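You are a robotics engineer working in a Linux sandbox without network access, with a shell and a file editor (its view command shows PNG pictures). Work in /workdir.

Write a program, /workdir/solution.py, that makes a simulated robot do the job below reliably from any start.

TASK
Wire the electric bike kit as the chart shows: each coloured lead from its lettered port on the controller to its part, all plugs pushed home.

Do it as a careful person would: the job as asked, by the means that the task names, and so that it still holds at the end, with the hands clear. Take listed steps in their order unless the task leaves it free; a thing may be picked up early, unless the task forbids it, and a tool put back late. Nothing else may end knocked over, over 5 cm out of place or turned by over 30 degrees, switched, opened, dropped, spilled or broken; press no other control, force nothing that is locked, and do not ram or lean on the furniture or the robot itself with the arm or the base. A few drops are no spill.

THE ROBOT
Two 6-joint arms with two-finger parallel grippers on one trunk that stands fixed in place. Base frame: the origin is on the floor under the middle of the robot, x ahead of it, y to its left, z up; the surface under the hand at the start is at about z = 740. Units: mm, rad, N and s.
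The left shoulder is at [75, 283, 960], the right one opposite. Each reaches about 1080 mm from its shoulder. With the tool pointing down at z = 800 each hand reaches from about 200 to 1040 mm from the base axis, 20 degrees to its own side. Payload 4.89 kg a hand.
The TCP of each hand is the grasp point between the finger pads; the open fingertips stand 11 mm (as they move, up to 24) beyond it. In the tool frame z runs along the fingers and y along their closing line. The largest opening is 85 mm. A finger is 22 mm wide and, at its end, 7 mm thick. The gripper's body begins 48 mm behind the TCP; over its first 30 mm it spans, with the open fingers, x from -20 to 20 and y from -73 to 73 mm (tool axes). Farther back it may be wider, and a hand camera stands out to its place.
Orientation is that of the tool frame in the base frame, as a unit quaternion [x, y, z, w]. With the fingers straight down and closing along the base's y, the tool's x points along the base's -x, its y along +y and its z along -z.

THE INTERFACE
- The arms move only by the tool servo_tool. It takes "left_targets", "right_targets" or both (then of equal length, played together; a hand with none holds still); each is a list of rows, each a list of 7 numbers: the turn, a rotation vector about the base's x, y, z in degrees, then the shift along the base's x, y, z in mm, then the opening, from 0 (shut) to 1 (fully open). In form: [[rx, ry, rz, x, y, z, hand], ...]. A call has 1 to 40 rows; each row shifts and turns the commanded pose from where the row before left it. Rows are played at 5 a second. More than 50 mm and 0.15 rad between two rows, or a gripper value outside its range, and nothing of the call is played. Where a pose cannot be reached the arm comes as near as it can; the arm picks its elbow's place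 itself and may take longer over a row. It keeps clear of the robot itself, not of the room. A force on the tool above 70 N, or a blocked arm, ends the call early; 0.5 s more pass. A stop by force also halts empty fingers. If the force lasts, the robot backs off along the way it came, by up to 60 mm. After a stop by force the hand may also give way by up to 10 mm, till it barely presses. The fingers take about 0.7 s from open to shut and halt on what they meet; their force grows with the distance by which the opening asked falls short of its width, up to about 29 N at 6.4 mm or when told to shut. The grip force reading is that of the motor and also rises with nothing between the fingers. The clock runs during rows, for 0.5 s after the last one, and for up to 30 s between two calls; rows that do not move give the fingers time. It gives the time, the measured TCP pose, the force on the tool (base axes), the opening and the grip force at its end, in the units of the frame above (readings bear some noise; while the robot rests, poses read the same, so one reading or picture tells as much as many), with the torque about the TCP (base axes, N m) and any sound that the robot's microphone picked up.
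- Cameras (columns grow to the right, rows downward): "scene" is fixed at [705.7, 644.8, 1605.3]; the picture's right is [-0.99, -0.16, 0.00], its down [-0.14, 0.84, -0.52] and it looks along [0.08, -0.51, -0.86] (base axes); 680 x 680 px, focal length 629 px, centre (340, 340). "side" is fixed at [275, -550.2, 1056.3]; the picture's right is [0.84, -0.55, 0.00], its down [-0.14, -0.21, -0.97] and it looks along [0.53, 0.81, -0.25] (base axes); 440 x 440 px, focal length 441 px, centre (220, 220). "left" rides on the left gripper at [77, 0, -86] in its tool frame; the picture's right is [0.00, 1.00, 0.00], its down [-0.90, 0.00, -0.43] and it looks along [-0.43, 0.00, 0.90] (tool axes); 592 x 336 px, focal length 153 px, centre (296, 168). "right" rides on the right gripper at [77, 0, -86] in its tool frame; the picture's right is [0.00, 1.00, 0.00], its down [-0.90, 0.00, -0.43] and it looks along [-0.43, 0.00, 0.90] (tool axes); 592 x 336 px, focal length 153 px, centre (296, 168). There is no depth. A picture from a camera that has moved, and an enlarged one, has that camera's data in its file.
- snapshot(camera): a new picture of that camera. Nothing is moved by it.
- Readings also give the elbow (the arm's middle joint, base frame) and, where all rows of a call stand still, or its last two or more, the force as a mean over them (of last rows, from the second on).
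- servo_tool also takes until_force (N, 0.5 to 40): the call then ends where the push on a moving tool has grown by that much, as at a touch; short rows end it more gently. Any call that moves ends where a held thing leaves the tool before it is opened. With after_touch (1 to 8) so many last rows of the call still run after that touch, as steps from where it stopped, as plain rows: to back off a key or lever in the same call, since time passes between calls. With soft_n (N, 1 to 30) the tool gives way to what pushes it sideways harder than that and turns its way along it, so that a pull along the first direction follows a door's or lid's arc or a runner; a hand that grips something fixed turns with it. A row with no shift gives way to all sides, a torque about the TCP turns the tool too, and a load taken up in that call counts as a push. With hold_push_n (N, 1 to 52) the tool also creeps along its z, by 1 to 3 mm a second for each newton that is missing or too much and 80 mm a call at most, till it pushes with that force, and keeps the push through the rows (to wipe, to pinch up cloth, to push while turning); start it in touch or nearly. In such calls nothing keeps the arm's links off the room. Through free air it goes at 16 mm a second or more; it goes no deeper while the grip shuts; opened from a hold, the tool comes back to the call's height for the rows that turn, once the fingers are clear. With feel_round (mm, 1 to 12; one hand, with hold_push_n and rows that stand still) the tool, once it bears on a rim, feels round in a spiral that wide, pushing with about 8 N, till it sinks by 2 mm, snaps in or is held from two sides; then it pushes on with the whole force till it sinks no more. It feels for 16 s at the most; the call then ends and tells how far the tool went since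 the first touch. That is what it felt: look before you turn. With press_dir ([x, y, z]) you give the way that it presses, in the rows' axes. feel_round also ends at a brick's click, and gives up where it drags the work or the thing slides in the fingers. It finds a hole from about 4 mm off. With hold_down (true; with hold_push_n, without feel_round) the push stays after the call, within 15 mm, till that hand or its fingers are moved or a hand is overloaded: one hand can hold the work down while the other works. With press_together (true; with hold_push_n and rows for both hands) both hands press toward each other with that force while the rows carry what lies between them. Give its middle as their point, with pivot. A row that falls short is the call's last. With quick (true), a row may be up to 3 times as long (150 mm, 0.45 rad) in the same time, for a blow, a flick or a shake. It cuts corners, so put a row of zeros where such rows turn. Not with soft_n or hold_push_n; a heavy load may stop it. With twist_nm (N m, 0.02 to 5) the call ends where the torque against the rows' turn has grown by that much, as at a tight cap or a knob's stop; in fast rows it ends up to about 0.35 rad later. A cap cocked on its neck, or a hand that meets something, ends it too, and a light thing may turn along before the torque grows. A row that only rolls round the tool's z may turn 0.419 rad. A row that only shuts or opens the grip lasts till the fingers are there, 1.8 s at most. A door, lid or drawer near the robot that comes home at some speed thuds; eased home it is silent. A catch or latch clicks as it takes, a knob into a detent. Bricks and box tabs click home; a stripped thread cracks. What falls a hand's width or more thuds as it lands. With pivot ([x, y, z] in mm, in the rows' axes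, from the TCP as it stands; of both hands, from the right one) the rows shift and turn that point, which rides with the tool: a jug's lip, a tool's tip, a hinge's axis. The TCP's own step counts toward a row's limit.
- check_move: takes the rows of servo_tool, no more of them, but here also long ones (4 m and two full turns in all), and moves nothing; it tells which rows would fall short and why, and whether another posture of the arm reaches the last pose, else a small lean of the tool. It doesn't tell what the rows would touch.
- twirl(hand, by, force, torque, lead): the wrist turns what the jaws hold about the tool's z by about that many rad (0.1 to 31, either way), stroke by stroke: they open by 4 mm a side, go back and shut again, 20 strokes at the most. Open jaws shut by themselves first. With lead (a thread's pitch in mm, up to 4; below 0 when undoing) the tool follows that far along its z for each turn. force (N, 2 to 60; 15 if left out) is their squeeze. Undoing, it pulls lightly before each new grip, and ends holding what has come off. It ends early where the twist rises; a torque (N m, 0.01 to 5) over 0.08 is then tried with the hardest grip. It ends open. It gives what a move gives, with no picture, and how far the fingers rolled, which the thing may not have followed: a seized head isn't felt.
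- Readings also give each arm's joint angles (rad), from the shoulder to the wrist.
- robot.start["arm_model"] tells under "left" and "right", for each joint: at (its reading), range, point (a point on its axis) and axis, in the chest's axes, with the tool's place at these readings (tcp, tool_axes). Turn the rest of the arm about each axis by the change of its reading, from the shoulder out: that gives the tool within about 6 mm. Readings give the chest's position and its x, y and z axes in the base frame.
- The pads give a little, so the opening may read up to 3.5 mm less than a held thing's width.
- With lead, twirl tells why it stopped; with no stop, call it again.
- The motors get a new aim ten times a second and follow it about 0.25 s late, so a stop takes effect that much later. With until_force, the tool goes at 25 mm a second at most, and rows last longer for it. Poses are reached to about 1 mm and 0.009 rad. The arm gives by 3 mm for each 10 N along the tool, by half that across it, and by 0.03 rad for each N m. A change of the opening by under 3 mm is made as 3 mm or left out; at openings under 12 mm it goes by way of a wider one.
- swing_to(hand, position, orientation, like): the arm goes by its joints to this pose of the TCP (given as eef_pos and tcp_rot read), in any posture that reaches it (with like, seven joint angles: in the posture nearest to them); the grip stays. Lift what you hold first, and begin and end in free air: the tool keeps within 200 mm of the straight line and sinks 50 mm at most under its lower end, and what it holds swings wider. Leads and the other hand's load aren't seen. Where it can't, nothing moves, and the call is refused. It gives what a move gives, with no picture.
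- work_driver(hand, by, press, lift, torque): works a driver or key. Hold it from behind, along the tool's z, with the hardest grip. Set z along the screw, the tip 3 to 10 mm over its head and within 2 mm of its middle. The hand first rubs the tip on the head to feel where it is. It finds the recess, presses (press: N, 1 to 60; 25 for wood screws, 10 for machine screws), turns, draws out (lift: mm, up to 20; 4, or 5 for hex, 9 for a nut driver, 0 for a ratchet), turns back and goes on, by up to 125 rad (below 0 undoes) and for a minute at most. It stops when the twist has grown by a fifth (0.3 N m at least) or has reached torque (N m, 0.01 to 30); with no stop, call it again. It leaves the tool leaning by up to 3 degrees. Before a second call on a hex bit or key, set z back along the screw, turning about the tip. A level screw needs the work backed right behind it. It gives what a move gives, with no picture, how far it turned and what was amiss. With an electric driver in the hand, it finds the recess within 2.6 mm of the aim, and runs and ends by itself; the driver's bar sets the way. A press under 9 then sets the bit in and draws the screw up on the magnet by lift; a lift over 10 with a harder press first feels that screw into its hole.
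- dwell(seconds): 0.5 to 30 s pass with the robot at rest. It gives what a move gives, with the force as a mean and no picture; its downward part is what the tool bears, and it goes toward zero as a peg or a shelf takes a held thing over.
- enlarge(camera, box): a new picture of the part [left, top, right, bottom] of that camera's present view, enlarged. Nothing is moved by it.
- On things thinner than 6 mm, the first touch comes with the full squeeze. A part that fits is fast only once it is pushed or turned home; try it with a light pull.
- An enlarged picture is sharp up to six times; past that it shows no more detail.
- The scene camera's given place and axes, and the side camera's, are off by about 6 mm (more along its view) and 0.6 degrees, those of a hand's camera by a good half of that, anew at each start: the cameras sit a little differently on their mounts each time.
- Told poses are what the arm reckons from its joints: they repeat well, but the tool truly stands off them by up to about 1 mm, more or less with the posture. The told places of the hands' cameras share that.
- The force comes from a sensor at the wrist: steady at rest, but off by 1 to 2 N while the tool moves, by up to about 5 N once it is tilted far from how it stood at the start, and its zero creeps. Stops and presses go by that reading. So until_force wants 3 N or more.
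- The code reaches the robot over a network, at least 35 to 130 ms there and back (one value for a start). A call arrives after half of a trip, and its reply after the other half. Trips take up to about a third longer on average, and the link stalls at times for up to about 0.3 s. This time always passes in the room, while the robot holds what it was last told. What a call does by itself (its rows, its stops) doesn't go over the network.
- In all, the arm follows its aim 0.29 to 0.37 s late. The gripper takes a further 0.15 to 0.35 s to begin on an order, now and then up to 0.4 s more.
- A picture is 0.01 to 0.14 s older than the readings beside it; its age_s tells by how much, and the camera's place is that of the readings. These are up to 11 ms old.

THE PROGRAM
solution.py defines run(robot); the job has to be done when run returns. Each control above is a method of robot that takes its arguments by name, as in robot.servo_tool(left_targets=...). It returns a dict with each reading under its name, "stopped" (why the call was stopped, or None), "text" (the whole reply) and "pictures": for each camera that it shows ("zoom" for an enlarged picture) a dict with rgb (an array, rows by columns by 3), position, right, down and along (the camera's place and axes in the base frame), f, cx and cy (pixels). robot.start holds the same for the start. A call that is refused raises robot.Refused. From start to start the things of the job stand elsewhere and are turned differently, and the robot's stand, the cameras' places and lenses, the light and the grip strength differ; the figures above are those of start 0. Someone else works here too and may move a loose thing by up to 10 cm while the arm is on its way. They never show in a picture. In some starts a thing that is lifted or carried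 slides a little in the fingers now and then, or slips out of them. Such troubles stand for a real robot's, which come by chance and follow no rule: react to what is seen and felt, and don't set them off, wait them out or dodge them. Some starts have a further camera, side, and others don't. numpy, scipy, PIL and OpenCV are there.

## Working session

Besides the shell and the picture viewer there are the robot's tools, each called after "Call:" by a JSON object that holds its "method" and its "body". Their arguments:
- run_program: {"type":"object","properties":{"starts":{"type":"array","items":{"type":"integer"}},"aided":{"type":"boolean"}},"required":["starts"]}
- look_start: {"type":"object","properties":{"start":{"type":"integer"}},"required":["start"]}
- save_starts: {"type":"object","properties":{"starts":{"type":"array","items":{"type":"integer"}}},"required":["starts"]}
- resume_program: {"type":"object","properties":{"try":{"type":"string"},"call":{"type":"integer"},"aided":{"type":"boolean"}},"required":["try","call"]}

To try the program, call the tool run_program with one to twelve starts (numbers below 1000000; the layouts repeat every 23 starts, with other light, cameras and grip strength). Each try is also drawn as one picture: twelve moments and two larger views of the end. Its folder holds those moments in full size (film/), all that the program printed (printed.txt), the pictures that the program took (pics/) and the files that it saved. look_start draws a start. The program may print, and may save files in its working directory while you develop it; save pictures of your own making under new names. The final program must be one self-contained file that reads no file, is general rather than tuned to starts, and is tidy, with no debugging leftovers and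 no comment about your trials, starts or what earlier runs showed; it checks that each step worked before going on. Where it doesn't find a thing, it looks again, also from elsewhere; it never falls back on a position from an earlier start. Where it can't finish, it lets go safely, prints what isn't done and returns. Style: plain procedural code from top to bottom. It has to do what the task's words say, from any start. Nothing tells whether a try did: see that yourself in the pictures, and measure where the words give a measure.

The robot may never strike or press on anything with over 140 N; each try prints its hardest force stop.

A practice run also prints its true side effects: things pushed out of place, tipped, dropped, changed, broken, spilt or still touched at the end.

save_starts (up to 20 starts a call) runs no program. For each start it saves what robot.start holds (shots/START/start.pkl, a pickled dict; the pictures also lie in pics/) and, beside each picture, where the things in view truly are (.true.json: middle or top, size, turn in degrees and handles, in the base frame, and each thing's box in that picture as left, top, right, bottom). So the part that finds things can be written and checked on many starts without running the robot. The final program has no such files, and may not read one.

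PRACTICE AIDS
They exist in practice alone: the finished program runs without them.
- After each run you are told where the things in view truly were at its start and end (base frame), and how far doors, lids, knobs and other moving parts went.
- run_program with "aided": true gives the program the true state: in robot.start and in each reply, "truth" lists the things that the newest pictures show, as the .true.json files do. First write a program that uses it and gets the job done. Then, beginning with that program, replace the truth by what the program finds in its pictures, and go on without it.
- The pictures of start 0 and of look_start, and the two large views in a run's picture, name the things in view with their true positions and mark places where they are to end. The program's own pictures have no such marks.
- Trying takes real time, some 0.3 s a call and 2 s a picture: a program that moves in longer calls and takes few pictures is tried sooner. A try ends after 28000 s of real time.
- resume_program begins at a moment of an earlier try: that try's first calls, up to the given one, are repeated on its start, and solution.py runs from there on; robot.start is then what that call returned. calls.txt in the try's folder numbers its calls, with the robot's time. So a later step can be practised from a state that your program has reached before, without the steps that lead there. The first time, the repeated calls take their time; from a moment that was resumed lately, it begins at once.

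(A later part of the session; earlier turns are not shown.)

```bash
cd /workdir; cat src/40_leads.py src/45_chart.py src/50_room.py
```

```text
# ---------------------------------------------------------------- leads

def painted(camera, palest=0.12):
    """Add to a picture how strongly each pixel shows each lead's colour, and how dark it is."""
    rgb = camera["rgb"].astype(np.float32)
    plain = (np.ptp(rgb, axis=2) < 0.3 * rgb.max(2)) & (rgb.max(2) > 45)
    camera["level"] = rgb / (np.median(rgb[plain], axis=0) if plain.any() else 128)
    hue, vivid, value = cv2.split(cv2.cvtColor(camera["level"].astype(np.float32), cv2.COLOR_RGB2HSV))
    excess = np.maximum(vivid - palest, 0) * (value > 0.35)
    # A thin cable in a soft picture is pale, so colour is rated against the strongest that is near.
    strength = np.minimum(excess / np.clip(0.75 * ndimage.maximum_filter(excess, 5), 0.1, 0.28), 1)
    camera["paint"] = {colour: strength * ((hue - low) % 360 < high - low) for colour, (low, high) in HUES.items()}
    camera["dark"] = np.clip((0.75 - value) / 0.25, 0, 1) * (vivid < 0.4)
    return camera


def in_view(camera, points):
    """Which points lie in the picture and short of the part that the fingers hide."""
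    local = (points - camera["eye"]) @ camera["axes"]
    pixels = project(camera, points)
    return ((pixels > 1) & (pixels < VIEW_SIZE - 1)).all(-1) & (local[..., 1] < 0.14 * local[..., 2])


def shade(views, colour, points):
    """How surely a lead is at these points: all pictures that cover a point must show it there."""
    least = np.full(points.shape[:-1], 2.0)
    for camera in views:
        shown = sample(camera["paint"][colour], project(camera, points))
        least = np.where(in_view(camera, points), np.minimum(least, shown), least)
    return least % 2.0


def bench_grid(kit, height, pitch):
    """Points over the bench in front of the sockets."""
    ahead, left = np.meshgrid(np.arange(-340, 30, pitch), np.arange(-590, 590, pitch), indexing="ij")
    return from_kit(kit, np.stack([ahead, left, np.full(ahead.shape, height)], -1))


def plug_likeness(camera, colour, centres, yaws):
    """How much the picture looks like a plug at each of these centres and headings."""
    ahead = np.stack([np.cos(np.radians(yaws)), np.sin(np.radians(yaws)), 0 * yaws], -1)[:, None, None]

    def seen(image, along, across):
        offsets = ahead * np.array(along)[:, None, None] + np.cross(UP, ahead) * np.array(across)[:, None]
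        return sample(image, project(camera, centres[:, None, None, None] + offsets))

    paint, length = camera["paint"][colour], np.arange(-13.5, 14, 4.5)
    barrel = seen(paint, length, [-5, -2, 2, 5]).mean((2, 3))
    around = seen(paint, length, [-10, 10]).mean((2, 3)) + seen(paint, [-19, 19], [-5, 5]).mean((2, 3))
    boot = seen(camera["dark"], [-19, -22], [-1, 1]).max(2).mean(2)
    cable = seen(paint, [-30, -34, -38], [-4, -2, 0, 2, 4]).max(3).mean(2)
    return barrel - 0.6 * around + 0.3 * boot + 0.3 * cable


def spot_plugs(camera, colour, grid):
    """The plugs of one colour that a picture shows on a level grid with a pitch of 2 mm."""
    paint = sample(camera["paint"][colour], project(camera, grid)) * in_view(camera, grid)
    thick = ndimage.uniform_filter(paint, 5)
    centres = grid[(thick > 0.62) & (ndimage.uniform_filter(paint, 19) < 0.5)]
    centres = centres[in_view(camera, centres[:, None] + 24 * np.array([heading(a) for a in range(0, 360, 90)])).all(1)]
    yaws, found = np.arange(-180.0, 180.0, 7.5), []
    if len(centres):
        likeness = plug_likeness(camera, colour, centres, yaws)
        for k in np.argsort(-likeness.max(1)):
            if likeness[k].max() > 1.1 and all(np.linalg.norm(centres[k] - p["centre"]) > 13 for p in found):
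                found.append({"colour": colour, "centre": centres[k], "axis": heading(yaws[likeness[k].argmax()]),
                              "likeness": likeness[k].max()})
    return found


def plug_outline(centre, axis, eye):
    """Points on the edges of a plug's coloured barrel, with the way along and out of the edge."""
    facing = unit(eye - centre - ((eye - centre) @ axis) * axis)
    side = np.cross(axis, facing)
    marks = [(centre + along * axis + PLUG_RADIUS * k * side, axis, k * side)
             for along in np.linspace(-12.5, 12.5, 9) for k in (-1, 1)]
    from_behind = (eye - centre) @ axis < 0
    for along, radius, span in ((14.55, 6.1, 55), (-15.0, 4.1, 80) if from_behind else (-14.55, 6.1, 55)):
        for turn in np.radians(np.linspace(-span, span, 13)):
            marks.append((centre + along * axis + radius * (np.cos(turn) * facing + np.sin(turn) * side),
                          np.cos(turn) * side - np.sin(turn) * facing, np.sign(along) * axis))
    return np.array(marks).transpose(1, 0, 2)


def barrel_edges(camera, colour, centre, axis, reach, held):
    """Where the colour ends near each point of a plug's outline: pixels, normals, and which were found."""
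    points, along, outward = plug_outline(centre, axis, camera["eye"])
    pixels = project(camera, points)
    normals = unit(project(camera, points + 0.1 * along) - pixels)[:, ::-1] * [1, -1]
    normals *= np.sign(((project(camera, points + 0.1 * outward) - pixels) * normals).sum(1))[:, None]
    hue = np.radians(np.mean(HUES[colour]) - np.array([0, 120, 240]))
    scale = camera["f"] / ((centre - camera["eye"]) @ camera["axes"][:, 2])
    steps = np.arange(-reach * scale - 2, reach * scale + 2, 0.25)
    profile = sample(camera["level"] @ np.cos(hue), pixels[:, None] + normals[:, None] * steps[:, None])
    fall = -4 * ndimage.gaussian_filter1d(profile, 4, axis=1, order=1)
    best = fall.argmax(1)
    usable = (abs(along @ axis) < 0.5) | (not held)  # The pads hide a held plug's sides.
    found = usable & (fall.max(1) > 0.04) & (best > 0) & (best < len(steps) - 1)
    return pixels + normals * steps[best, None], normals / max(0.25 * scale, 0.5), found, usable


def fit_plug(views, plug, frame, leeway, held=False):
    """Fit a plug's outline to pictures; leeway is how far it may shift and turn along a frame's axes."""
    def posed(x):
        return plug["centre"] + frame @ x[:3], Rotation.from_rotvec(frame @ x[3:], degrees=True).apply(plug["axis"])

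    def misfit(x):
        out = [((project(camera, plug_outline(*posed(x), camera["eye"])[0]) - pixels) * normals).sum(1)[found]
               for camera, (pixels, normals, found, _) in zip(views, edges)]
        return np.concatenate(out)

    def softened(x):
        return np.r_[np.arcsinh(misfit(x)), x / leeway]

    x = np.zeros(6)
    for reach in (4, 3, 2, 1, 1):
        edges = [barrel_edges(camera, plug["colour"], *posed(x), reach, held) for camera in views]
        x = optimize.least_squares(softened, x, ftol=1e-3).x
    agree = (abs(misfit(x)) < 2.4).sum() / sum(usable.sum() for *_, usable in edges)
    return {**plug, "centre": posed(x)[0], "axis": posed(x)[1], "agree": agree}


def survey(robot, state, kit, aside):
    """Six pictures of the bench: a slanting pair, a steep pair, and a pair that looks across."""
    views = []
    for back, high, tilt in ((340, 280, 22), (170, 350, 0)):
        angles = (kit["yaw"], tilt)
        eyes = {hand: from_kit(kit, [-back, side * aside, high]) for hand, side in HANDS.items()}
        move(robot, state, {hand: [(eye - tool_axes(*angles) @ CAMERA_AT, angles)] for hand, eye in eyes.items()},
             rest=2)
        views += [painted(look(robot, state, hand, eye - high * UP, 1.7)) for hand, eye in eyes.items()]
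    for hand in HANDS:
        camera = painted(look(robot, state, hand, eyes[other(hand)] - high * UP, 1.7))
        # From that far aside leads hide each other, so any lead's colour counts for all.
        any_lead = ndimage.maximum_filter(np.max(list(camera["paint"].values()), axis=0), 2)
        views.append({**camera, "paint": dict.fromkeys(HUES, any_lead)})
    return views


def lead_points(views, kit, colour):
    """Points of a lead over the bench, each at the least height at which all pictures agree on it."""
    found = np.zeros((0, 3))
    for height in (CABLE_RADIUS + 0.5, 8, 13, 18):
        grid = bench_grid(kit, height, 2.0)
        points = grid[shade(views, colour, grid) > 0.6]
        points = points[to_kit(kit, points)[:, 0] > 5 - BENCH_DEPTH]
        if len(found):
            points = points[cKDTree(found[:, :2]).query(points[:, :2])[0] > 9]
        found = np.concatenate([found, points])
    return found


def loose_plugs(views, kit, colour, seated):
    """The plugs of a colour that lie on the bench, left to right."""
    grid, views, spotted, plugs = bench_grid(kit, PLUG_RADIUS, 2.0), views[:4], [], []
    for camera in views:
        homes = project(camera, kit["sockets"][seated] - 20 * kit["inward"])
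        homes = on_plane(camera, homes, grid[0, 0], UP)
        spotted += [p for p in spot_plugs(camera, colour, grid)
                    if (np.linalg.norm(homes - p["centre"], axis=1) > 30).all()]
    for plug in sorted(spotted, key=lambda p: -p["likeness"]):
        if len(plugs) + len(seated) < 2 and all(np.linalg.norm(plug["centre"] - p["centre"]) > 22 for p in plugs):
            showing = [camera for camera in views if in_view(camera, plug["centre"])]
            plug = fit_plug(showing, plug, np.eye(3), np.array([5, 5, 3, 8, 8, 15]))
            if plug["agree"] > 0.45:
                plugs.append(plug)
    return sorted(plugs, key=lambda p: -p["centre"][1])


def lies_under(views, kit, colour, plugs):
    """Whether a lead that runs along the bench is hidden by another one somewhere between its plugs."""
    grid = bench_grid(kit, CABLE_RADIUS + 1, 1.0)
    left, ends = to_kit(kit, grid[0])[:, 1], [to_kit(kit, plug["centre"])[1] for plug in plugs]
    widths = np.where(left > 0, shade(views[2:3], colour, grid).sum(0), shade(views[3:4], colour, grid).sum(0))
    widths = widths[(left > min(ends) + 32) & (left < max(ends) - 32)]
    return bool(len(widths) and widths.min() < 0.4 * np.median(widths))


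def plug_at_socket(robot, state, kit, colour, socket):
    """The plug that sticks in a socket, with the gap by which it is short of home; None if none shows."""
    inward, mouth = kit["inward"], kit["sockets"][socket]
    home = mouth - (PIN_TIP - PIN_LENGTH) * inward
    hand = "left" if to_kit(kit, home)[1] > 0 else "right"
    camera = painted(look(robot, state, hand, home, 6.0))
    fits = [fit_plug([camera], {"colour": colour, "centre": home - out * inward, "axis": inward}, kit["axes"],
                     np.array([5, 1.5, 0.3, 0.1, 2, 2])) for out in (0, 5, 9)]
    plug = max(fits, key=lambda fit: fit["agree"])
    # The gap is counted from the top of the ring as this same picture shows it.
    upright = project(camera, mouth + np.arange(5.0, 12.5, 0.1)[:, None] * UP)
    profile = sample(camera["level"].min(2), upright + np.arange(-2, 3)[:, None, None] * [1, 0]).mean(0)
    rim = upright[ndimage.gaussian_filter1d(profile, 5, order=1).argmin()]
    rim = on_plane(camera, rim, mouth + (RING_RADIUS + RING_BAND / 2) * UP, UP)
    plug["gap"] = (rim - plug["centre"]) @ inward - (PIN_TIP - PIN_LENGTH)
    dbg_fit(camera, plug, "seat")
    dbg("   gap", socket, plug["gap"], plug["agree"])
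    return plug if plug["agree"] > 0.55 else None


# ---------------------------------------------------------------- the chart

def glyphs(patch):
    """The light lettering in a patch, cut to its outline and brought to a standard size."""
    dark, light = np.percentile(patch, [25, 97])
    ink = np.clip((patch - dark) / max(light - dark, 1e-3), 0, 1)
    labels, _ = ndimage.label(ink > 0.5)
    rim = np.unique(np.r_[labels[0], labels[-1], labels[:, 0], labels[:, -1], 0])
    kept = [k for k, area in enumerate(np.bincount(labels.ravel())) if k not in rim and area > 25]
    if not kept:
        return np.zeros(96 * 24)
    rows, columns = np.nonzero(np.isin(labels, kept))
    cut = ink[rows.min():rows.max() + 1, columns.min():columns.max() + 1].astype(np.float32)
    cut = cv2.GaussianBlur(cv2.resize(cut, (96, 24), interpolation=cv2.INTER_AREA), (0, 0), 1.5)
    return unit((cut - cut.mean()).ravel())


def socket_label(state, kit, views, socket):
    """The lettering above a socket, from the picture that shows it best."""
    half = 13 if socket in PORTS else 25
    up, left = np.meshgrid(np.arange(28, 9, -0.25), np.arange(half, -half, -0.25), indexing="ij")
    points = kit["sockets"][socket] + left[..., None] * kit["axes"][:, 1] + up[..., None] * UP
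    corners = points[[0, 0, -1, -1], [0, -1, -1, 0]]
    cameras = [mounted(camera["told"], state["mount"][hand]) for hand, camera in views]
    camera = max(cameras, key=lambda c: in_view(c, corners).all() * cv2.contourArea(np.float32(project(c, corners))))
    return glyphs(sample(camera["rgb"].mean(2), project(camera, points)))


def chart_bars(camera):
    """The left and right end of each coloured bar of the chart, in pixels; None unless all four show."""
    bars = {}
    for colour, paint in camera["paint"].items():
        labels, count = ndimage.label(cv2.blur(paint, (3, 3)) > 0.6)
        shapes = []
        for k in np.nonzero(np.bincount(labels.ravel())[1:] > 120)[0] + 1:
            pixels = np.argwhere(labels == k)[:, ::-1] + 0.5
            _, spread, axes = np.linalg.svd(pixels - pixels.mean(0), full_matrices=False)
            along = axes[0] * np.sign(axes[0] @ camera["axes"][1, :2])
            ends = np.percentile((pixels - pixels.mean(0)) @ along, [99, 1])
            if spread[0] > 6 * spread[1] and abs(along[0]) > 0.85:
                shapes.append((len(pixels), pixels.mean(0) + ends[:, None] * along))
        if not shapes:
            return None
        bars[colour] = max(shapes, key=lambda shape: shape[0])[1]
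    return bars


def chart_rows(camera):
    """For each colour the lettering of its port and of its part on the chart; None if it is not in view."""
    bars = chart_bars(camera)
    if bars is None:
        return None
    colours = sorted(bars, key=lambda colour: -rays(camera, bars[colour].mean(0))[2])
    flat = np.array([[end, row] for row in range(4) for end in (0.0, 1.0)])
    to_picture = cv2.findHomography(flat, np.concatenate([bars[colour] for colour in colours]))[0]

    def patch(left, right, row, half):
        grid = np.stack(np.meshgrid(np.arange(left, right, 0.005), row + np.arange(-half, half, 0.0125)), -1)
        return sample(camera["level"].mean(2), cv2.perspectiveTransform(grid, to_picture))

    return {colour: (glyphs(-patch(-0.3, -0.02, row, 0.46)), glyphs(patch(1.0, 1.7, row, 0.36)))
            for row, colour in enumerate(colours)}


def pair_off(written, labels):
    """Which label each piece of lettering matches; None unless one pairing is clearly the best."""
    likeness = np.array(written) @ np.array(labels).T
    orders = sorted(itertools.permutations(range(4)), key=lambda order: -likeness[range(4), order].sum())
    best, second = (likeness[range(4), order] for order in orders[:2])
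    dbg("   match", (100 * best).round(), round(best.sum() - second.sum(), 2))
    return orders[0] if np.sort(best)[1] > 0.45 and best.sum() - second.sum() > 0.1 else None


def read_chart(robot, state, kit, views):
    """For each colour its two sockets, left then right, as the chart shows them; None if it cannot be read."""
    labels = [socket_label(state, kit, views, socket) for socket in range(8)]
    hand = hands_for(kit["origin"])[0]
    for back, left, high, zoom in ((120, 0, 370, 2.4), (80, 90, 400, 2.4), (80, -90, 400, 2.4), (160, 0, 400, 2.8)):
        pose = (from_kit(kit, [-back, left, high]), (kit["yaw"], 50))
        move(robot, state, {hand: [pose], other(hand): [parking(other(hand))]}, rest=2)
        rows = chart_rows(painted(look(robot, state, hand, from_kit(kit, [300, 0, 125]), zoom), palest=0.3))
        if rows:
            ports = pair_off([port for port, _ in rows.values()], [labels[k] for k in PORTS])
            parts = pair_off([part for _, part in rows.values()], [labels[k] for k in PARTS])
            if ports and parts:
                return {colour: sorted((PORTS[port], PARTS[part])) for colour, port, part in zip(rows, ports, parts)}
    return None


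# ---------------------------------------------------------------- room for the hand

def tip_pose(point, yaw, tilt):
    """The pose that has the fingers' ends over a point, with their lowest corner at its height."""
    sine, cosine = np.sin(np.radians(tilt)), np.cos(np.radians(tilt))
    return point - FINGER_TIP * sine * heading(yaw) + (FINGER_TIP * cosine + FINGER_HALF * sine) * UP, (yaw, tilt)


def box_points(spans, pitch):
    ticks = [np.linspace(low, high, int(np.ceil((high - low) / pitch)) + 1) for low, high in spans]
    return np.stack(np.meshgrid(*ticks), -1).reshape(-1, 3)


def hand_shape(opening):
    """Points that fill the fingers, knuckles, body and camera, in the tool frame."""
    half = opening / 2
    blocks = [((-11, 11), half + 7, (18, FINGER_TIP)), ((-11, 11), half + 13.5, (-15, 18)),
              ((-14, 14), half + 36, (-30, -16)), ((-19, 19), half + 48, (-48, -31)), ((-20, 20), 68, (-75, -49)),
              ((-42, 42), 42, (-120, -73)), ((-55, -42), 25, (-120, -82)), ((42, 100), 25, (-115, -80))]
    return np.concatenate([box_points((x, (-y, y), z), 12.0) for x, y, z in blocks])


def clear_of_kit(kit, seated, route, opening):
    """Whether the hand keeps off the housings and the seated plugs along a route."""
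    shape = hand_shape(opening)
    points = to_kit(kit, np.concatenate([place + shape @ tool_axes(*angles).T
                                         for place, angles in route[:1] + stages(route[0], route[1:], 25.0)]))
    points = points[(points[:, 0] > -65) & (points[:, 2] < 130)]
    for k, socket in enumerate(to_kit(kit, kit["sockets"])):
        for front, right, left, bottom, top in HOUSINGS[k] + [SEATED_PLUG] * (k in seated):
            low, high = [socket[0] + front, socket[1] + right, bottom], [200, socket[1] + left, top]
            if ((points > np.array(low) - 2.5) & (points < np.array(high) + 2.5)).all(1).any():
                return False
    return True


def clear_of_leads(views, kit, colours, pose, opening, above=0.0):
    """Whether the fingers can come down to a pose without meeting these leads, counted from a height up."""
    tips = box_points(((-12, 12), (0, opening / 2 + FINGER_THICK + 1), (18, FINGER_TIP)), 2.0)
    shanks = box_points(((-12, 12), (0, opening / 2 + 14), (-15, 16)), 2.5)
    finger = np.concatenate([tips, shanks])
    points = pose[0] + np.concatenate([finger, finger * [1, -1, 1]]) @ tool_axes(*pose[1]).T
    points = np.concatenate([points, points + 15 * UP])
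    heights = to_kit(kit, points)[:, 2]
    # Seen from above, a cable seems to reach a few millimetres higher than it does.
    points = (points + 3 * UP * (heights > 2 * CABLE_RADIUS + 0.5)[:, None])[heights > above]
    return all((shade(views, colour, points) > 0.7).sum() < 4 for colour in colours)


def carry_route(kit, pose, socket):
    """From a grasp up, away from the housings and round to the front of a socket."""
    lifted = raised(pose, CARRY_HEIGHT - PLUG_RADIUS)
    nearness = max(0.0, to_kit(kit, pose[0])[0] + 90)
    front = tip_pose(kit["sockets"][socket] - 75 * kit["inward"], kit["yaw"], TILT)
    return [(lifted[0] - nearness * kit["inward"], pose[1]), at_height(front, lifted[0][2])]
```

```bash
cd /workdir; cat src/60_hands.py src/90_run.py
```

```text
# ---------------------------------------------------------------- handling

def way_down(kit, pose, height):
    return [at_height(pose, kit["origin"][2] + TRAVEL_HEIGHT), raised(pose, height)]


def withdraw(robot, state, kit, hand):
    """Draw the fingers out gently, giving way to a cable that has caught on them, then lift the hand clear."""
    for _ in range(3):
        if shift(robot, state, hand, -40 * tool_pose(state, hand)[1][:, 2], step=10.0, until_force=5):
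            break
        pull = np.array(state["now"][hand + "_force"]) * [1, 1, 0]
        dbg("   caught", pull)
        shift(robot, state, hand, 12 * pull / max(np.linalg.norm(pull), 1.0), step=5.0, until_force=8)
    place, axes = tool_pose(state, hand)
    move(robot, state, {hand: [at_height((place, tool_angles(axes)), kit["origin"][2] + TRAVEL_HEIGHT + 20)]})


def settle(robot, state, hand, pose, relief=0.8):
    """Lower the hand to a pose, or till it touches and back a little; how far above the pose it got."""
    if move(robot, state, {hand: [raised(pose, 9)]}, step=20.0, until_force=6):
        move(robot, state, {hand: [pose]}, step=1.5, rest=2, until_force=4)
    short = tool_pose(state, hand)[0][2] - pose[0][2]
    if state["now"]["stopped"]:
        shift(robot, state, hand, relief * UP)
    return short


def plug_from_near(robot, state, kit, hand, plug):
    """The plug as the hand's camera now shows it, or None if it is no longer there."""
    camera = painted(look(robot, state, hand, plug["centre"], 3.2))
    ticks = np.arange(-40.0, 41.0, 2.0)
    grid = plug["centre"] + np.stack(np.meshgrid(ticks, ticks, [0.0], indexing="ij"), -1)[:, :, 0]
    for found in spot_plugs(camera, plug["colour"], grid):
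        if np.linalg.norm(found["centre"] - plug["centre"]) < 9 and found["axis"] @ plug["axis"] > 0.93:
            found = fit_plug([camera], found, np.eye(3), np.array([5, 5, 2, 5, 5, 15]))
            dbg_fit(camera, found, "near")
            dbg("   plug near", found["centre"], yaw_of(found["axis"]), np.degrees(found["axis"][2]), found["agree"])
            found["lying"] = to_kit(kit, found["centre"])[2] < PLUG_RADIUS + 2.3 and abs(found["axis"][2]) < 0.07
            if found["lying"]:
                found["centre"] = on_plane(camera, project(camera, found["centre"]), kit["origin"] + PLUG_RADIUS * UP, UP)
                found["axis"] = heading(yaw_of(found["axis"]))
            if found["agree"] > 0.5:
                return {**plug, **found}
    return None


def plug_in_hand(robot, state, hand, grip):
    """The held plug's place in the tool frame, measured afresh; None if it does not sit squarely."""
    place, axes = tool_pose(state, hand)
    plug = {**grip, "centre": place + axes @ grip["centre"], "axis": axes @ grip["axis"]}
    camera = painted(look(robot, state, hand, plug["centre"] + 3 * plug["axis"], 5.0))
    frame = np.column_stack([plug["axis"], axes[:, 1], np.cross(plug["axis"], axes[:, 1])])
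    plug = fit_plug([camera], plug, frame, np.array([2, 1, 0.3, 0.1, 1.5, 1]), held=True)
    dbg_fit(camera, plug, "hand")
    grip = {**plug, "centre": (plug["centre"] - place) @ axes, "axis": plug["axis"] @ axes}
    dbg("   grip", grip["centre"], level_tilt(grip), np.degrees(grip["axis"][1]), grip["agree"], state["now"][hand + "_opening"])
    squarely = abs(level_tilt(grip) - TILT) < 9 and abs(grip["centre"][0]) < 7 and 17 < grip["centre"][2] < 28
    return grip if squarely and plug["agree"] > 0.4 and holds_plug(state, hand) else None


def holds_plug(state, hand):
    return 10.0 < state["now"][hand + "_opening"] < 14.3


def level_tilt(grip):
    """The hand's tilt at which the held plug lies level."""
    return np.degrees(np.arctan2(grip["axis"][2], -grip["axis"][0]))


def pin_pose(kit, grip, point):
    """The pose that has the held plug pointing into the sockets, with the tip of its pin at a point."""
    angles = (kit["yaw"], np.clip(level_tilt(grip), TILT - 3, TILT + 6))
    return point - tool_axes(*angles) @ (grip["centre"] + PIN_TIP * grip["axis"]), angles


def push_till_snap(robot, state, kit, hand, travel):
    """Push straight into the face, harder while the pin is only part of the way in; whether it snapped."""
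    heard, start = len(state["heard"]), tool_pose(state, hand)[0]
    for force in (18, 26):
        shift(robot, state, hand, (travel + 14) * kit["inward"], step=1.5, until_force=force)
        went = (tool_pose(state, hand)[0] - start) @ kit["inward"]
        dbg("   pushed", tool_pose(state, hand)[0] - start, travel, state["now"][hand + "_force"], state["now"][hand + "_opening"])
        if any("snap" in sound for sound in state["heard"][heard:]):
            return True
        if not travel - PIN_LENGTH + 2.5 < went < travel + 4:
            break
    return False


def insert(robot, state, kit, hand, grasped, socket):
    """Line the held plug up with a socket and push it home, aiming round the hole if it misses."""
    inward, mouth, grip = kit["inward"], kit["sockets"][socket], grasped
    for left, up in ((0, 0), (0, 2.5), (0, -2.5), (2, 0), (-2, 0)):
        if not move(robot, state, {hand: [pin_pose(kit, grip, mouth - 32 * inward)]}, step=15.0, rest=3, until_force=14):
            return False
        grip = plug_in_hand(robot, state, hand, grasped)
        if grip is None:
            return False
        ring = fit_ring(look(robot, state, hand, mouth, 6.0), mouth, inward)
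        dbg("   ring", ring and (ring[0] - mouth, ring[1]))
        if ring and np.linalg.norm(ring[0] - mouth) < 5:
            mouth = ring[0]
        for _ in range(2):
            move(robot, state, {hand: [pin_pose(kit, grip, mouth + kit["axes"] @ [-5, left, up])]}, step=8.0, rest=2,
                 until_force=6)
        if push_till_snap(robot, state, kit, hand, PIN_LENGTH + 5):
            return True
        shift(robot, state, hand, -(PIN_LENGTH + 5) * inward, step=5.0)
    return False


def put_down(robot, state, kit, hand):
    """Lay what the hand holds on the bench, clear of the housings, and let go."""
    place, axes = tool_pose(state, hand)
    yaw, tilt, _ = tool_angles(axes)
    if state["now"][hand + "_opening"] > 1:
        back = max(0.0, to_kit(kit, place)[0] + 115)
        shift(robot, state, hand, -back * kit["inward"], step=20.0, until_force=8)
        bench = tip_pose(kit["origin"] + 1.5 * UP, yaw, tilt)[0][2]
        settle(robot, state, hand, at_height((tool_pose(state, hand)[0], (yaw, tilt)), bench))
    set_opening(robot, state, hand, GRASP_OPENING + 4)


def grasp_pose(plug, yaw):
    """The pose for taking a plug by its barrel, with the hand's yaw within half a turn of the one given."""
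    yaw += wrap(yaw_of(plug["axis"]) - yaw)
    return tip_pose(plug["centre"] - PLUG_RADIUS * UP, yaw, TILT)


def connect(robot, state, kit, hand, plug, pose):
    """Pick a plug up and push it into its socket; whether that worked."""
    state["opening"][hand] = GRASP_OPENING
    move(robot, state, {hand: way_down(kit, pose, HOVER)}, rest=2)
    dbg("   plug far", plug["centre"], yaw_of(plug["axis"]), plug["agree"])
    plug = plug_from_near(robot, state, kit, hand, plug)
    if plug is None:
        dbg("   not there")
        return False
    pose, feel = grasp_pose(plug, pose[1][0]), 4.0 * plug["lying"]
    short = settle(robot, state, hand, raised(pose, -feel)) - feel
    dbg("   short", short)
    if short > 2.7:
        return False
    place, axes = tool_pose(state, hand)
    centre = plug["centre"] + (min(short, 1.5) * UP if plug["lying"] else 0)
    grip = {**plug, "centre": (centre - place) @ axes * [1, 0, 1], "axis": unit(plug["axis"] @ axes * [1, 0, 1])}
    dbg("   grip0", grip["centre"], level_tilt(grip))
    set_opening(robot, state, hand, 0)
    dbg("   closed", state["now"][hand + "_opening"])
    if (holds_plug(state, hand)
            and move(robot, state, {hand: carry_route(kit, pose, plug["socket"])}, step=20.0, until_force=14)
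            and insert(robot, state, kit, hand, grip, plug["socket"])):
        set_opening(robot, state, hand, GRASP_OPENING)
        return True
    put_down(robot, state, kit, hand)
    return False


def push_again(robot, state, kit, plug, socket):
    """Take hold of a plug that has come part of the way out of its socket and push it home."""
    pose = grasp_pose(plug, kit["yaw"])
    home = tip_pose(kit["sockets"][socket] - 5 * UP, kit["yaw"], TILT)
    route = way_down(kit, (pose[0] - 45 * kit["inward"], pose[1]), 45) + [(pose[0] + [0, 0, 30] - 13 * kit["inward"], pose[1])]
    for hand in hands_for(plug["centre"]):
        if reaches(robot, state, hand, route + [home]):
            state["opening"][hand] = GRASP_OPENING
            move(robot, state, {hand: route})
            if move(robot, state, {hand: [pose]}, step=3.0, rest=1, until_force=5):
                set_opening(robot, state, hand, 0)
                push_till_snap(robot, state, kit, hand, 0.0)
                set_opening(robot, state, hand, GRASP_OPENING)
            withdraw(robot, state, kit, hand)
            return


def relocate(robot, state, kit, hand, hold, route):
    """Take a lead by its plug or cable, carry it along a route and lay it down."""
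    state["opening"][hand] = hold["opening"]
    move(robot, state, {hand: way_down(kit, hold["pose"], 45)})
    short = settle(robot, state, hand, raised(hold["pose"], -1.5), relief=0.3) - 1.5
    dbg("   relocate", short)
    if short > hold["leeway"]:
        return
    if set_opening(robot, state, hand, 0) > 1:
        dbg("   width", state["now"][hand + "_opening"])
        if move(robot, state, {hand: route[:-1] + [raised(route[-1], 20)]}, step=20.0, until_force=7):
            settle(robot, state, hand, raised(route[-1], max(short, 0) + 1))
        else:
            put_down(robot, state, kit, hand)
    set_opening(robot, state, hand, hold["opening"])


def rake(robot, state, kit, hand, hold, route):
    """Set the shut fingers down behind a lead and draw it away from the housings."""
    state["opening"][hand] = 0.0
    move(robot, state, {hand: way_down(kit, hold["pose"], 45)})
    short = settle(robot, state, hand, raised(hold["pose"], -2.5)) - 2.5
    dbg("   rake", short)
    if short < hold["leeway"]:
        move(robot, state, {hand: [raised(route[-1], short + 1)]}, step=10.0, until_force=10)
        shift(robot, state, hand, 5 * kit["inward"] + 2 * UP)


# ---------------------------------------------------------------- the job

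def find_kit(robot, state, views):
    """Find the sockets and calibrate the hands' cameras on them; None if they cannot be seen."""
    sockets = search_sockets(robot, state, views)
    if sockets is None:
        return None
    circle_ports(robot, state, views, sockets[2:6].mean(0), row_normal(sockets))
    sockets, calibrated = calibrate(state, views, sockets)
    dbg("DBG sockets", sockets.round(1).tolist())
    inward = row_normal(sockets)
    return {"sockets": sockets, "inward": inward, "yaw": yaw_of(inward), "origin": sockets.mean(0) - SOCKET_HEIGHT * UP,
            "axes": np.column_stack([inward, np.cross(UP, inward), UP])} if calibrated else None


def check_seated(robot, state, kit, views):
    """Strike off plugs that have left their sockets, and return those that are in but not home."""
    closely = len(state["seated"]) == 8 or any("pop" in sound for sound in state["heard"])
    loose = {}
    for colour, sockets in kit["wiring"].items():
        for socket in state["seated"].intersection(sockets):
            barrel = kit["sockets"][socket] - np.arange(6, 26, 3)[:, None] * kit["inward"]
            there = shade(views, colour, barrel).mean() > 0.5
            plug = plug_at_socket(robot, state, kit, colour, socket) if closely or not there else None
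            if plug and plug["gap"] > HOME_WITHIN:
                loose[socket] = plug
            elif not plug and not there:
                dbg("LOST", socket)
                state["seated"].remove(socket)
    if not loose:
        state["heard"].clear()
    return loose


def wire_up(robot, state, kit):
    """Look and act in turn until all plugs are home or nothing helps; the sockets that are done."""
    idle = 0
    for actions_left in range(40, -1, -1):
        views = survey(robot, state, kit, (230, 330, 140)[idle])
        dbg_survey(views, kit)
        loose = check_seated(robot, state, kit, views)
        done = state["seated"] - set(loose)
        move(robot, state, {hand: [parking(hand)] for hand in HANDS})
        if len(done) == 8 or not actions_left:
            break
        pushable = [socket for socket in loose if state["pushes"][socket] < 2]
        if pushable:
            dbg("FREE again", pushable)
            state["pushes"][pushable[0]] += 1
            push_again(robot, state, kit, loose[pushable[0]], pushable[0])
        elif work_once(robot, state, kit, views):
            idle = 0
        elif idle < 2:
            idle += 1
            state["tried"].clear()
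        else:
            break
    return done


def run(robot):
    state = {"now": robot.start, "heard": [], "opening": dict.fromkeys(HANDS, FULL_OPEN),
             "mount": {hand: np.zeros(6) for hand in HANDS},
             "seated": set(), "tried": [], "moves": [0] * 8, "pushes": [0] * 8}
    views = []
    kit = find_kit(robot, state, views)
    if kit is None:
        print("Not done: the sockets could not be found, so no lead is connected.")
        return
    kit["wiring"] = read_chart(robot, state, kit, views)
    dbg("wiring", kit["wiring"])
    if kit["wiring"] is None:
        print("Not done: the chart could not be read, so no lead is connected.")
        return
    done = wire_up(robot, state, kit)
    unfinished = [colour for colour, sockets in kit["wiring"].items() if not done.issuperset(sockets)]
    print("Not done: these leads are not home at both ends: " + ", ".join(unfinished) if unfinished
          else "Done: all eight plugs are home.")
```

```bash
cd /workdir; cat src/70_plan.py; cat dev/dbg.py
```

```text
# ---------------------------------------------------------------- choosing what to do

def first_try(state, kind, point):
    """Whether this kind of action has not yet been tried at about that point."""
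    return all(kind != was or np.linalg.norm(point - where) > 8 for was, where in state["tried"])


def hand_yaw(kit, plug):
    """The plug's heading, counted so that turning it to its socket bends the lead into a plain bow."""
    outward = kit["yaw"] + 90 * plug["side"]
    return outward + wrap(yaw_of(plug["axis"]) - outward)


def grasp_route(kit, plug):
    """Down to a plug and on to the front of its socket."""
    pose = grasp_pose(plug, hand_yaw(kit, plug))
    return way_down(kit, pose, 0) + carry_route(kit, pose, plug["socket"])


def lack_of_room(kit, plug):
    """How far a plug must come away from the housings before the hand can take it."""
    for away in range(0, 110, 10):
        moved = {**plug, "centre": plug["centre"] - away * kit["inward"]}
        if clear_of_kit(kit, [], grasp_route(kit, moved), GRASP_OPENING):
            break
    return away


def graspable(state, kit, views, plug):
    route, others = grasp_route(kit, plug), [colour for colour in HUES if colour != plug["colour"]]
    dbg(" connect?", plug["colour"], plug["socket"], [plug["agree"] > 0, abs(route[1][1][0]) < 150, first_try(state, "connect", plug["centre"]), clear_of_kit(kit, state["seated"], route, GRASP_OPENING), clear_of_leads(views, kit, others, route[1], GRASP_OPENING)])
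    return bool(plug["agree"] and abs(hand_yaw(kit, plug)) < 150 and first_try(state, "connect", plug["centre"])
                and clear_of_kit(kit, state["seated"], route, GRASP_OPENING)
                and clear_of_leads(views, kit, others, route[1], GRASP_OPENING))


def list_plugs(state, kit, views):
    """All plugs that are still to go in, each with its socket; a cable's end stands in for a plug not seen."""
    plugs = []
    for colour, sockets in kit["wiring"].items():
        seated = [k for k in sockets if k in state["seated"]]
        free = [k for k in sockets if k not in seated]
        found = loose_plugs(views, kit, colour, seated) if free else []
        points = lead_points(views, kit, colour)
        while len(found) < len(free) and len(points) > 30:
            known = [p["centre"] for p in found] + [kit["sockets"][k] for k in seated] + [points.mean(0)]
            end = points[np.linalg.norm(points - known[0], axis=1).argmax()]
            found.append({"colour": colour, "centre": end, "axis": unit(end - known[0]), "agree": 0.0})
        for plug, socket in zip(sorted(found, key=lambda p: -p["centre"][1]), free):
            plug = {**plug, "socket": socket, "side": 1 if socket == sockets[0] else -1, "anchor": seated}
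            plugs.append({**plug, "cramped": lack_of_room(kit, plug), "ready": graspable(state, kit, views, plug)})
    return plugs


def try_connect(robot, state, kit, plug):
    """Connect a plug with a hand that reaches it and its socket; whether the arm went for it."""
    route, socket = grasp_route(kit, plug), kit["sockets"][plug["socket"]]
    for hand in hands_for(socket):
        if reaches(robot, state, hand, route + [tip_pose(socket - 5 * UP, kit["yaw"], TILT)]):
            dbg("CONNECT", hand, plug["colour"], plug["socket"])
            state["tried"].append(("connect", plug["centre"]))
            if connect(robot, state, kit, hand, plug, route[1]):
                state["seated"].add(plug["socket"])
                dbg("   SEATED")
            withdraw(robot, state, kit, hand)
            return True
    dbg("   out of reach")
    return False


def cable_spots(views, kit, plug):
    """Points of a plug's own cable that lie on the bench, each with the cable's heading there."""
    points, spots = lead_points(views, kit, plug["colour"]), []
    away = np.linalg.norm(points - plug["centre"], axis=1)
    for distance in range(40 if plug["agree"] else 20, 240, 10):
        for point in clusters(points[abs(away - distance) < 1.5], 15):
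            near = points[np.linalg.norm(points - point, axis=1) < 10]
            if 6 < len(near) < 45:
                spots.append((near.mean(0), yaw_of(np.linalg.svd(near - near.mean(0))[2][0])))
    return spots


def possible_holds(views, kit, plug):
    """Ways to get hold of a plug's lead, the most promising first."""
    centre, holds = plug["centre"], []
    barrel = [(centre, yaw_of(plug["axis"]))] if plug["agree"] else []
    for point, yaw in barrel + cable_spots(views, kit, plug):
        distance, ground = np.linalg.norm(point - centre), point - to_kit(kit, point)[2] * UP
        hold = {"kind": "lift", "point": point, "distance": distance, "over": 0.0, "leeway": 3.0,
                "opening": CABLE_OPENING if distance else GRASP_OPENING + 2}
        yaw = wrap(2 * yaw) / 2
        for turned in (yaw, yaw - 180 * np.sign(yaw)):
            cost = distance + abs(turned) / 100
            low = ground if distance or to_kit(kit, centre)[2] < PLUG_RADIUS + 2.5 else centre - 5.5 * UP
            holds.append({**hold, "pose": tip_pose(low, turned, 0), "cost": cost})
            if not distance:  # The fingers' ends may stand on a cable that lies beside the barrel.
                holds.append({**hold, "pose": tip_pose(low, turned, 0), "cost": cost + 75, "over": 5.0, "leeway": 4.8})
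        for beyond, tilt in ((17, 20), (20, 20), (23, 20), (15.5, 30)) if plug["cramped"] else ():
            tip = ground + (beyond + (0 if distance else 0.3 * tilt)) * kit["inward"]
            holds.append({**hold, "kind": "rake", "pose": tip_pose(tip, kit["yaw"], tilt), "opening": 0.0,
                          "leeway": 2.3 if distance else 5.0, "cost": distance + 30 + tilt + beyond / 10})
    return sorted(holds, key=lambda hold: hold["cost"])


def rake_routes(kit, plug, hold):
    place, angles = hold["pose"]
    sweep = 15 + plug["cramped"] + 0.3 * hold["distance"]
    sweep = min(sweep, 125 + to_kit(kit, hold["point"])[0])
    return [[(place - sweep * kit["inward"], angles)]] if sweep > 22 else []


def lift_routes(views, kit, plug, hold):
    """Routes for the holding hand that leave the plug in the open and well turned, the best first."""
    strangers = [lead_points(views, kit, colour) for colour in HUES if colour != plug["colour"]]
    strangers = cKDTree(np.concatenate(strangers + [kit["sockets"]]))
    yaw, here = hand_yaw(kit, plug), to_kit(kit, plug["centre"])
    place, (held_yaw, _) = hold["pose"]
    wanted = kit["yaw"] + plug["side"] * np.clip((yaw - kit["yaw"]) * plug["side"], 20, 90)
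    turn = np.clip(wanted - yaw, -100, 100) if hold["distance"] < 75 else 0.0
    turn = np.clip(held_yaw + turn, -145, 145) - held_yaw
    arm = Rotation.from_euler("z", turn, degrees=True).apply(hold["point"] - plug["centre"])
    along_bench = np.clip([here[1] - 180, here[1] + 180], -LANE_END, LANE_END)
    spans = ((FAR_LANE if plug["agree"] else -110, -95), along_bench, (here[2], here[2]))
    centres = from_kit(kit, box_points(spans, 8.0))
    room = [strangers.query(centres + along * heading(yaw + turn))[0] for along in (-25, -10, 5, 20)]
    room = np.min(room + [strangers.query(centres + arm)[0] + 10], axis=0)
    moved, held_ahead = np.linalg.norm(centres - plug["centre"], axis=1), to_kit(kit, centres + arm)[:, 0]
    cost = 0.08 * moved + 0.05 * abs(centres - kit["sockets"][plug["socket"]])[:, 1] - np.minimum(room, 45)
    cost += 100 * (moved < 30) + np.maximum(abs(held_ahead + 150) - 70, 0)
    height = np.clip(0.6 * hold["distance"] + 30, CARRY_HEIGHT - 5, 110)
    slack = np.zeros(3)
    for anchor in kit["sockets"][plug["anchor"]] - 60 * kit["inward"]:
        length = (CABLE_LENGTH - 45 - hold["distance"]) * (plug["agree"] > 0)
        length = max(length, np.linalg.norm(hold["point"] - anchor) - 10)
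        cost += 3 * np.maximum(np.linalg.norm(centres + arm - anchor, axis=1) - length, 0)
        slack = 0.15 * height * unit(anchor - hold["point"])
    routes = []
    for k in np.argsort(cost)[[0, 8, 30]]:
        goal = (place + centres[k] + arm - hold["point"], (held_yaw + turn, 0))
        routes.append([(place + height * UP + slack, hold["pose"][1]), (goal[0] + height * UP + slack, goal[1]), goal])
    return routes


def draw_routes(kit, plug, hold):
    """The route that lifts a lead by its outer end till it hangs free, then lays it out along its lane."""
    if hold["kind"] == "rake" or hold["distance"] > 62 or not plug["agree"]:
        return []
    (place, (held_yaw, _)), outward = hold["pose"], plug["side"] * kit["axes"][:, 1]
    turn = np.clip(held_yaw + kit["yaw"] + 90 * plug["side"] - hand_yaw(kit, plug), -145, 145) - held_yaw
    arm = Rotation.from_euler("z", turn, degrees=True).apply(hold["point"] - plug["centre"])
    centre = from_kit(kit, [plug["lane"], plug["side"] * LANE_END, to_kit(kit, plug["centre"])[2]])
    goal = (place + centre + arm - hold["point"], (held_yaw + turn, 0))
    hanging = goal[0] + (HANGING_LENGTH - hold["distance"]) * (UP - outward)
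    return [[raised(hold["pose"], 35), (hanging, goal[1]), (goal[0] + 30 * UP - 15 * outward, goal[1]), goal]]


def try_move(robot, state, kit, views, plug, drawing=False):
    """Draw a lead to its lane, or move a plug that lies badly to a better place; whether the arm went for it."""
    for hold in possible_holds(views, kit, plug):
        pose, opening, raking = hold["pose"], hold["opening"], hold["kind"] == "rake"
        colours = [colour for colour in HUES if raking or colour != plug["colour"]]
        if not (abs(pose[1][0]) < 150 and first_try(state, hold["kind"], hold["point"])
                and clear_of_kit(kit, state["seated"], way_down(kit, pose, 0), opening)
                and clear_of_leads(views, kit, colours, pose, opening, hold["over"])):
            continue
        if drawing:
            routes = draw_routes(kit, plug, hold)
        else:
            routes = rake_routes(kit, plug, hold) if raking else lift_routes(views, kit, plug, hold)
        for route, hand in itertools.product(routes, hands_for(hold["point"])):
            if (clear_of_kit(kit, state["seated"], [pose] + route, opening)
                    and reaches(robot, state, hand, way_down(kit, pose, 0) + route)):
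                dbg("FREE", hand, plug["colour"], plug["socket"], "draw" if drawing else hold["kind"], round(hold["distance"]), round(hold["cost"]), pose, route[-1])
                state["tried"].append((hold["kind"], hold["point"]))
                state["moves"][plug["socket"]] += 1
                (rake if raking else relocate)(robot, state, kit, hand, hold, route)
                withdraw(robot, state, kit, hand)
                return True
    dbg("   nodraw" if drawing else "   nofree", plug["colour"], plug["socket"])
    return False


def leads_astray(state, kit, views, plugs):
    """The outer plugs of the loose leads that do not yet lie to their part's side of the controller."""
    astray, outer = [], [plug for plug in plugs if plug["socket"] in PARTS]
    for plug in outer:
        own = [p for p in plugs if p["colour"] == plug["colour"]]
        inner_end, outer_end = sorted(plug["side"] * to_kit(kit, p["centre"])[1] for p in (own[0], own[-1]))
        if not plug["anchor"] and (inner_end < 40 or outer_end < 380) and state["moves"][plug["socket"]] < 5:
            beside = [to_kit(kit, p["centre"])[0] for p in outer if p["side"] == plug["side"] and p is not plug]
            near = all(ahead < (NEAR_LANE + FAR_LANE) / 2 for ahead in beside)
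            astray.append({**plug, "lane": NEAR_LANE if near else FAR_LANE,
                           "under": lies_under(views, kit, plug["colour"], own)})
    return astray


def work_once(robot, state, kit, views):
    """Do the next thing that can be done; whether there was one.

    The leads are first drawn aside, the topmost first. Then the controller's ends go in, then the parts' ends,
    from the middle outwards. In that order no lead comes to lie over a plug that is still loose.
    """
    plugs = list_plugs(state, kit, views)
    dbg("plugs", [(p["colour"], p["socket"], to_kit(kit, p["centre"]).round().tolist(), round(hand_yaw(kit, p)), round(p["agree"], 2), p["cramped"]) for p in plugs])
    astray = leads_astray(state, kit, views, plugs)
    dbg("astray", [p["colour"][0] + "u" * p["under"] + str(-int(p["lane"])) for p in astray]) if astray else None
    for under, drawing, plug in itertools.product((False, True), (True, False), astray):
        if plug["under"] == under and try_move(robot, state, kit, views, plug, drawing):
            return True
    ports = sorted((p for p in plugs if p["socket"] in PORTS), key=lambda p: -to_kit(kit, p["centre"])[0])
    parts = sorted((p for p in plugs if p["socket"] in PARTS), key=lambda p: abs(p["socket"] - np.mean(PORTS)))
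    for group in (ports, parts):
        if (any(try_connect(robot, state, kit, plug) for plug in group if plug["ready"])
                or any(try_move(robot, state, kit, views, plug) for plug in group if state["moves"][plug["socket"]] < 9)):
            return True
    return False


import time as _time
from PIL import Image as _Image
_LOG = []
_N = [0]
def dbg(*a):
    def f(v):
        if isinstance(v, np.ndarray): return str(np.round(v, 1).tolist())
        if isinstance(v, (float, np.floating)): return str(round(float(v), 2))
        if isinstance(v, tuple): return '(' + ' '.join(f(u) for u in v) + ')'
        return str(v).replace('np.float64', '').replace('np.True_', 'True').replace('np.False_', 'False')
    with open('log.txt', 'a') as o: o.write(' '.join(f(v) for v in a) + '\n')
def dbg_fit(camera, plug, name):
    im = cv2.resize(camera["rgb"], None, fx=2, fy=2)
    pts = plug_outline(plug["centre"], plug["axis"], camera["eye"])[0]
    for u in project(camera, pts): cv2.circle(im, tuple((u * 2).astype(int).tolist()), 2, (255, 0, 255), -1)
    u = project(camera, plug["centre"] + 25 * plug["axis"]); cv2.circle(im, tuple((u * 2).astype(int).tolist()), 4, (0, 255, 255), 1)
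    _N[0] += 1; _Image.fromarray(im).save('d%03d_%s.jpg' % (_N[0], name)); dbg('   pic', _N[0])
def dbg_survey(views, kit):
    g = bench_grid(kit, 4, 1.0)[::-1, ::-1]; out = np.zeros(g.shape, np.uint8); best = np.full(g.shape[:2], 1e9)
    for c in views[2:]:
        uv = project(c, g).astype(np.float32) - .5
        d = np.where(in_view(c, g), np.linalg.norm(g - c["eye"], axis=-1), 1e9)
        out[d < best] = cv2.remap(c["rgb"], uv[..., 0], uv[..., 1], cv2.INTER_LINEAR)[d < best]; best = np.minimum(best, d)
    _N[0] += 1; _Image.fromarray(out).save('d%03d_map.jpg' % _N[0]); dbg('SURVEY pic', _N[0])
```

```bash
cd /workdir; for s in 0 11 16; do echo "== $s"; python3 dev/brief.py runs/017_start$s | sed -E 's/ g0 .* (p\[)/ \1/; s/ x[a-z][0-9]:[A-Z]+//g' | cut -c1-200; done; cat dev/brief.py
```

```text
== 0
runs/017_start0
#1 astray ['g195', 'y195', 'ru195', 'bu110'] F left green 1 draw 0 1 relocate 0.01 width 12.0
#2 astray ['y195', 'r110', 'bu110'] F right yellow 6 draw 0 1 relocate -0.39 width 12.8
#3 astray ['r110', 'bu110'] F left red 0 draw 0 1 relocate 0.21 width 12.0
#4 astray ['b110'] nodraw blue 7 F right blue 7 rake 0 62 rake -0.11
#5 astray ['b110'] nodraw blue 7 F right blue 7 lift 0 1 relocate -0.19 width 12.8
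#6 astray ['bu110'] F right blue 7 draw 50 51 relocate 0.01 width 3.2
#7 C left blue 5 short 0.56 p[13.0, 0.0, 0.4] OK
#10 C left red 4 short 0.06 p[14.4, -0.2, 0.0] OK
#13 C left green 2 short -0.04 p[14.1, 0.1, -0.5] OK
#16 C left yellow 3 short 0.46 p[15.3, -0.4, -0.4] OK
#19 C left green 1 short 0.06 p[12.9, 0.1, 0.1] OK
#22 C right yellow 6 short -0.24 p[14.9, -0.3, 0.6] OK
#25 C left red 0 short 0.36 p[14.6, -0.5, -0.9] OK
#28 C right blue 7 short -0.24 p[14.0, -0.2, 0.0] OK
#31 gap 1 0.8 1.0 gap 2 0.39 1.0 gap 3 0.4 1.0 gap 6 0.45 1.0 gap 0 0.57 1.0 gap 4 0.29 1.0 gap 5 0.69 1.0 gap 7 0.15 1.0
== 11
runs/017_start11
#1 astray ['g195', 'y195', 'ru110', 'b195'] F left green 1 draw 0 1 relocate -0.1 width 12.9
#2 astray ['yu195', 'ru110', 'b195'] nodraw blue 7 F right blue 7 rake 0 52 rake -0.08
#3 astray ['yu195', 'ru110', 'b195'] nodraw blue 7 F right blue 7 lift 120 121 relocate 0.1 width 3.0
#4 astray ['yu195', 'ru110', 'b195'] F right blue 7 draw 39 39 relocate 0.4 width 2.2
#5 astray ['yu110', 'r110'] nodraw red 0 F left red 0 rake 0 52 rake -0.38
#6 astray ['yu110', 'r110'] F left red 0 draw 0 1 relocate -0.3 width 12.9
#7 astray ['yu110'] F right yellow 6 draw 0 1 relocate 0.2 width 11.8
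#8 C right yellow 3 short 0.25 p[11.9, 0.0, 0.8] OK
#11 C left red 4 short -0.25 p[14.0, -0.4, 1.1] OK
#14 C right blue 5 short 0.25 p[14.4, -0.7, 0.1] OK
#17 C left green 2 short -0.15 p[14.1, -0.5, 0.5] OK
#20 C left green 1 short -0.05 p[13.6, -0.3, 0.6] OK
#23 C right yellow 6 short 0.25 p[14.1, -0.1, 0.7] OK
#26 C left red 0 short -0.25 p[14.2, -0.9, 0.3] OK
#29 C right blue 7 short 0.05 p[15.1, 0.1, 0.2] OK
#32 gap 1 0.6 1.0 gap 2 0.42 1.0 gap 3 0.37 1.0 gap 6 0.35 1.0 gap 0 0.59 1.0 gap 4 0.3 1.0 gap 5 0.42 1.0 gap 7 0.4 1.0
== 16
runs/017_start16
#1 astray ['gu195', 'yu110', 'r195', 'b195'] nodraw red 0 F right blue 7 draw 0 1 relocate -0.35 width 11.8
#2 astray ['gu195', 'y110', 'r195'] nodraw yellow 6 nodraw red 0 F right yellow 6 lift 82 83 relocate -0.25 width 3.3
#3 astray ['gu195', 'y110', 'r195'] F right yellow 6 draw 0 1 relocate -0.65 width 11.8
#4 astray ['gu195', 'ru195'] F left green 1 draw 0 1 relocate -0.75 width 12.9
#5 astray ['r110'] nodraw red 0 F left red 0 lift 91 91 relocate -0.15 width 3.3
#6 astray ['r110'] F left red 0 draw 0 1 relocate -0.55 width 11.8
#7 C left red 4 short -0.5 p[15.6, -0.6, 0.1] OK
#10 C left yellow 3 short -0.5 p[16.1, -0.3, 0.0] OK
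#13 C left blue 5 short -0.6 p[15.5, -0.5, -0.3] OK
#16 C left green 2 short -0.6 p[14.8, -0.5, 0.4] OK
#19 C left green 1 short -0.7 p[17.5, 0.8, -0.1] OK
#22 C right yellow 6 short -0.7 p[15.8, 0.0, -0.8] OK
#25 C left red 0 short -0.5 p[14.8, 0.0, 0.4] OK
#28 C right blue 7 short -0.5 p[16.2, -0.1, -0.5] OK
#31 gap 1 0.2 1.0 gap 2 0.43 1.0 gap 3 0.45 1.0 gap 6 0.25 1.0 gap 0 0.53 1.0 gap 4 0.38 1.0 gap 5 0.45 1.0 gap 7 0.47 1.0
import sys,re
for d in sys.argv[1:]:
    out=[];cur=''
    for l in open(d+'/log.txt'):
        l=l.strip()
        if l.startswith('SURVEY'): out.append(cur);cur='#'+l.split()[-1]
        elif l.startswith('CONNECT'): cur+=' C '+l[8:]
        elif l.startswith('FREE'): cur+=' F '+' '.join(l.split()[1:7])
        elif l.startswith('connect?') and 'False' in l: cur+=' x'+l.split()[1][0]+l.split()[2]+':'+''.join(c for c,v in zip('AYTKL',re.findall('True|False',l)) if v=='False')
        elif l.startswith('call'):
            if 'UF' not in l or 'pop' in l or 'thud' in l: cur+=' !'+re.sub(r'stopped in row \d+ \(\w+ hand\): ','',l[5:])[:90]
        elif l.startswith('grip0'): cur+=' g0'+l[5:].replace(', 0.0,','').replace(', -0.0,','')
        elif l.startswith('grip'): cur+=' g'+' '.join(l.split()[1:5])+' '+' '.join(l.split()[6:])
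        elif l.startswith('pushed'): cur+=' p'+' '.join(l.split()[1:4])
        elif l.startswith('SEATED'): cur+=' OK'
        elif l.startswith(('plug','pic','DBG','closed','connect?')): pass
        elif l.startswith('ring'): cur+=' noring' if 'None' in l else ''
        else: cur+=' '+l
    print(d);print('\n'.join(out[1:]+[cur]))
```

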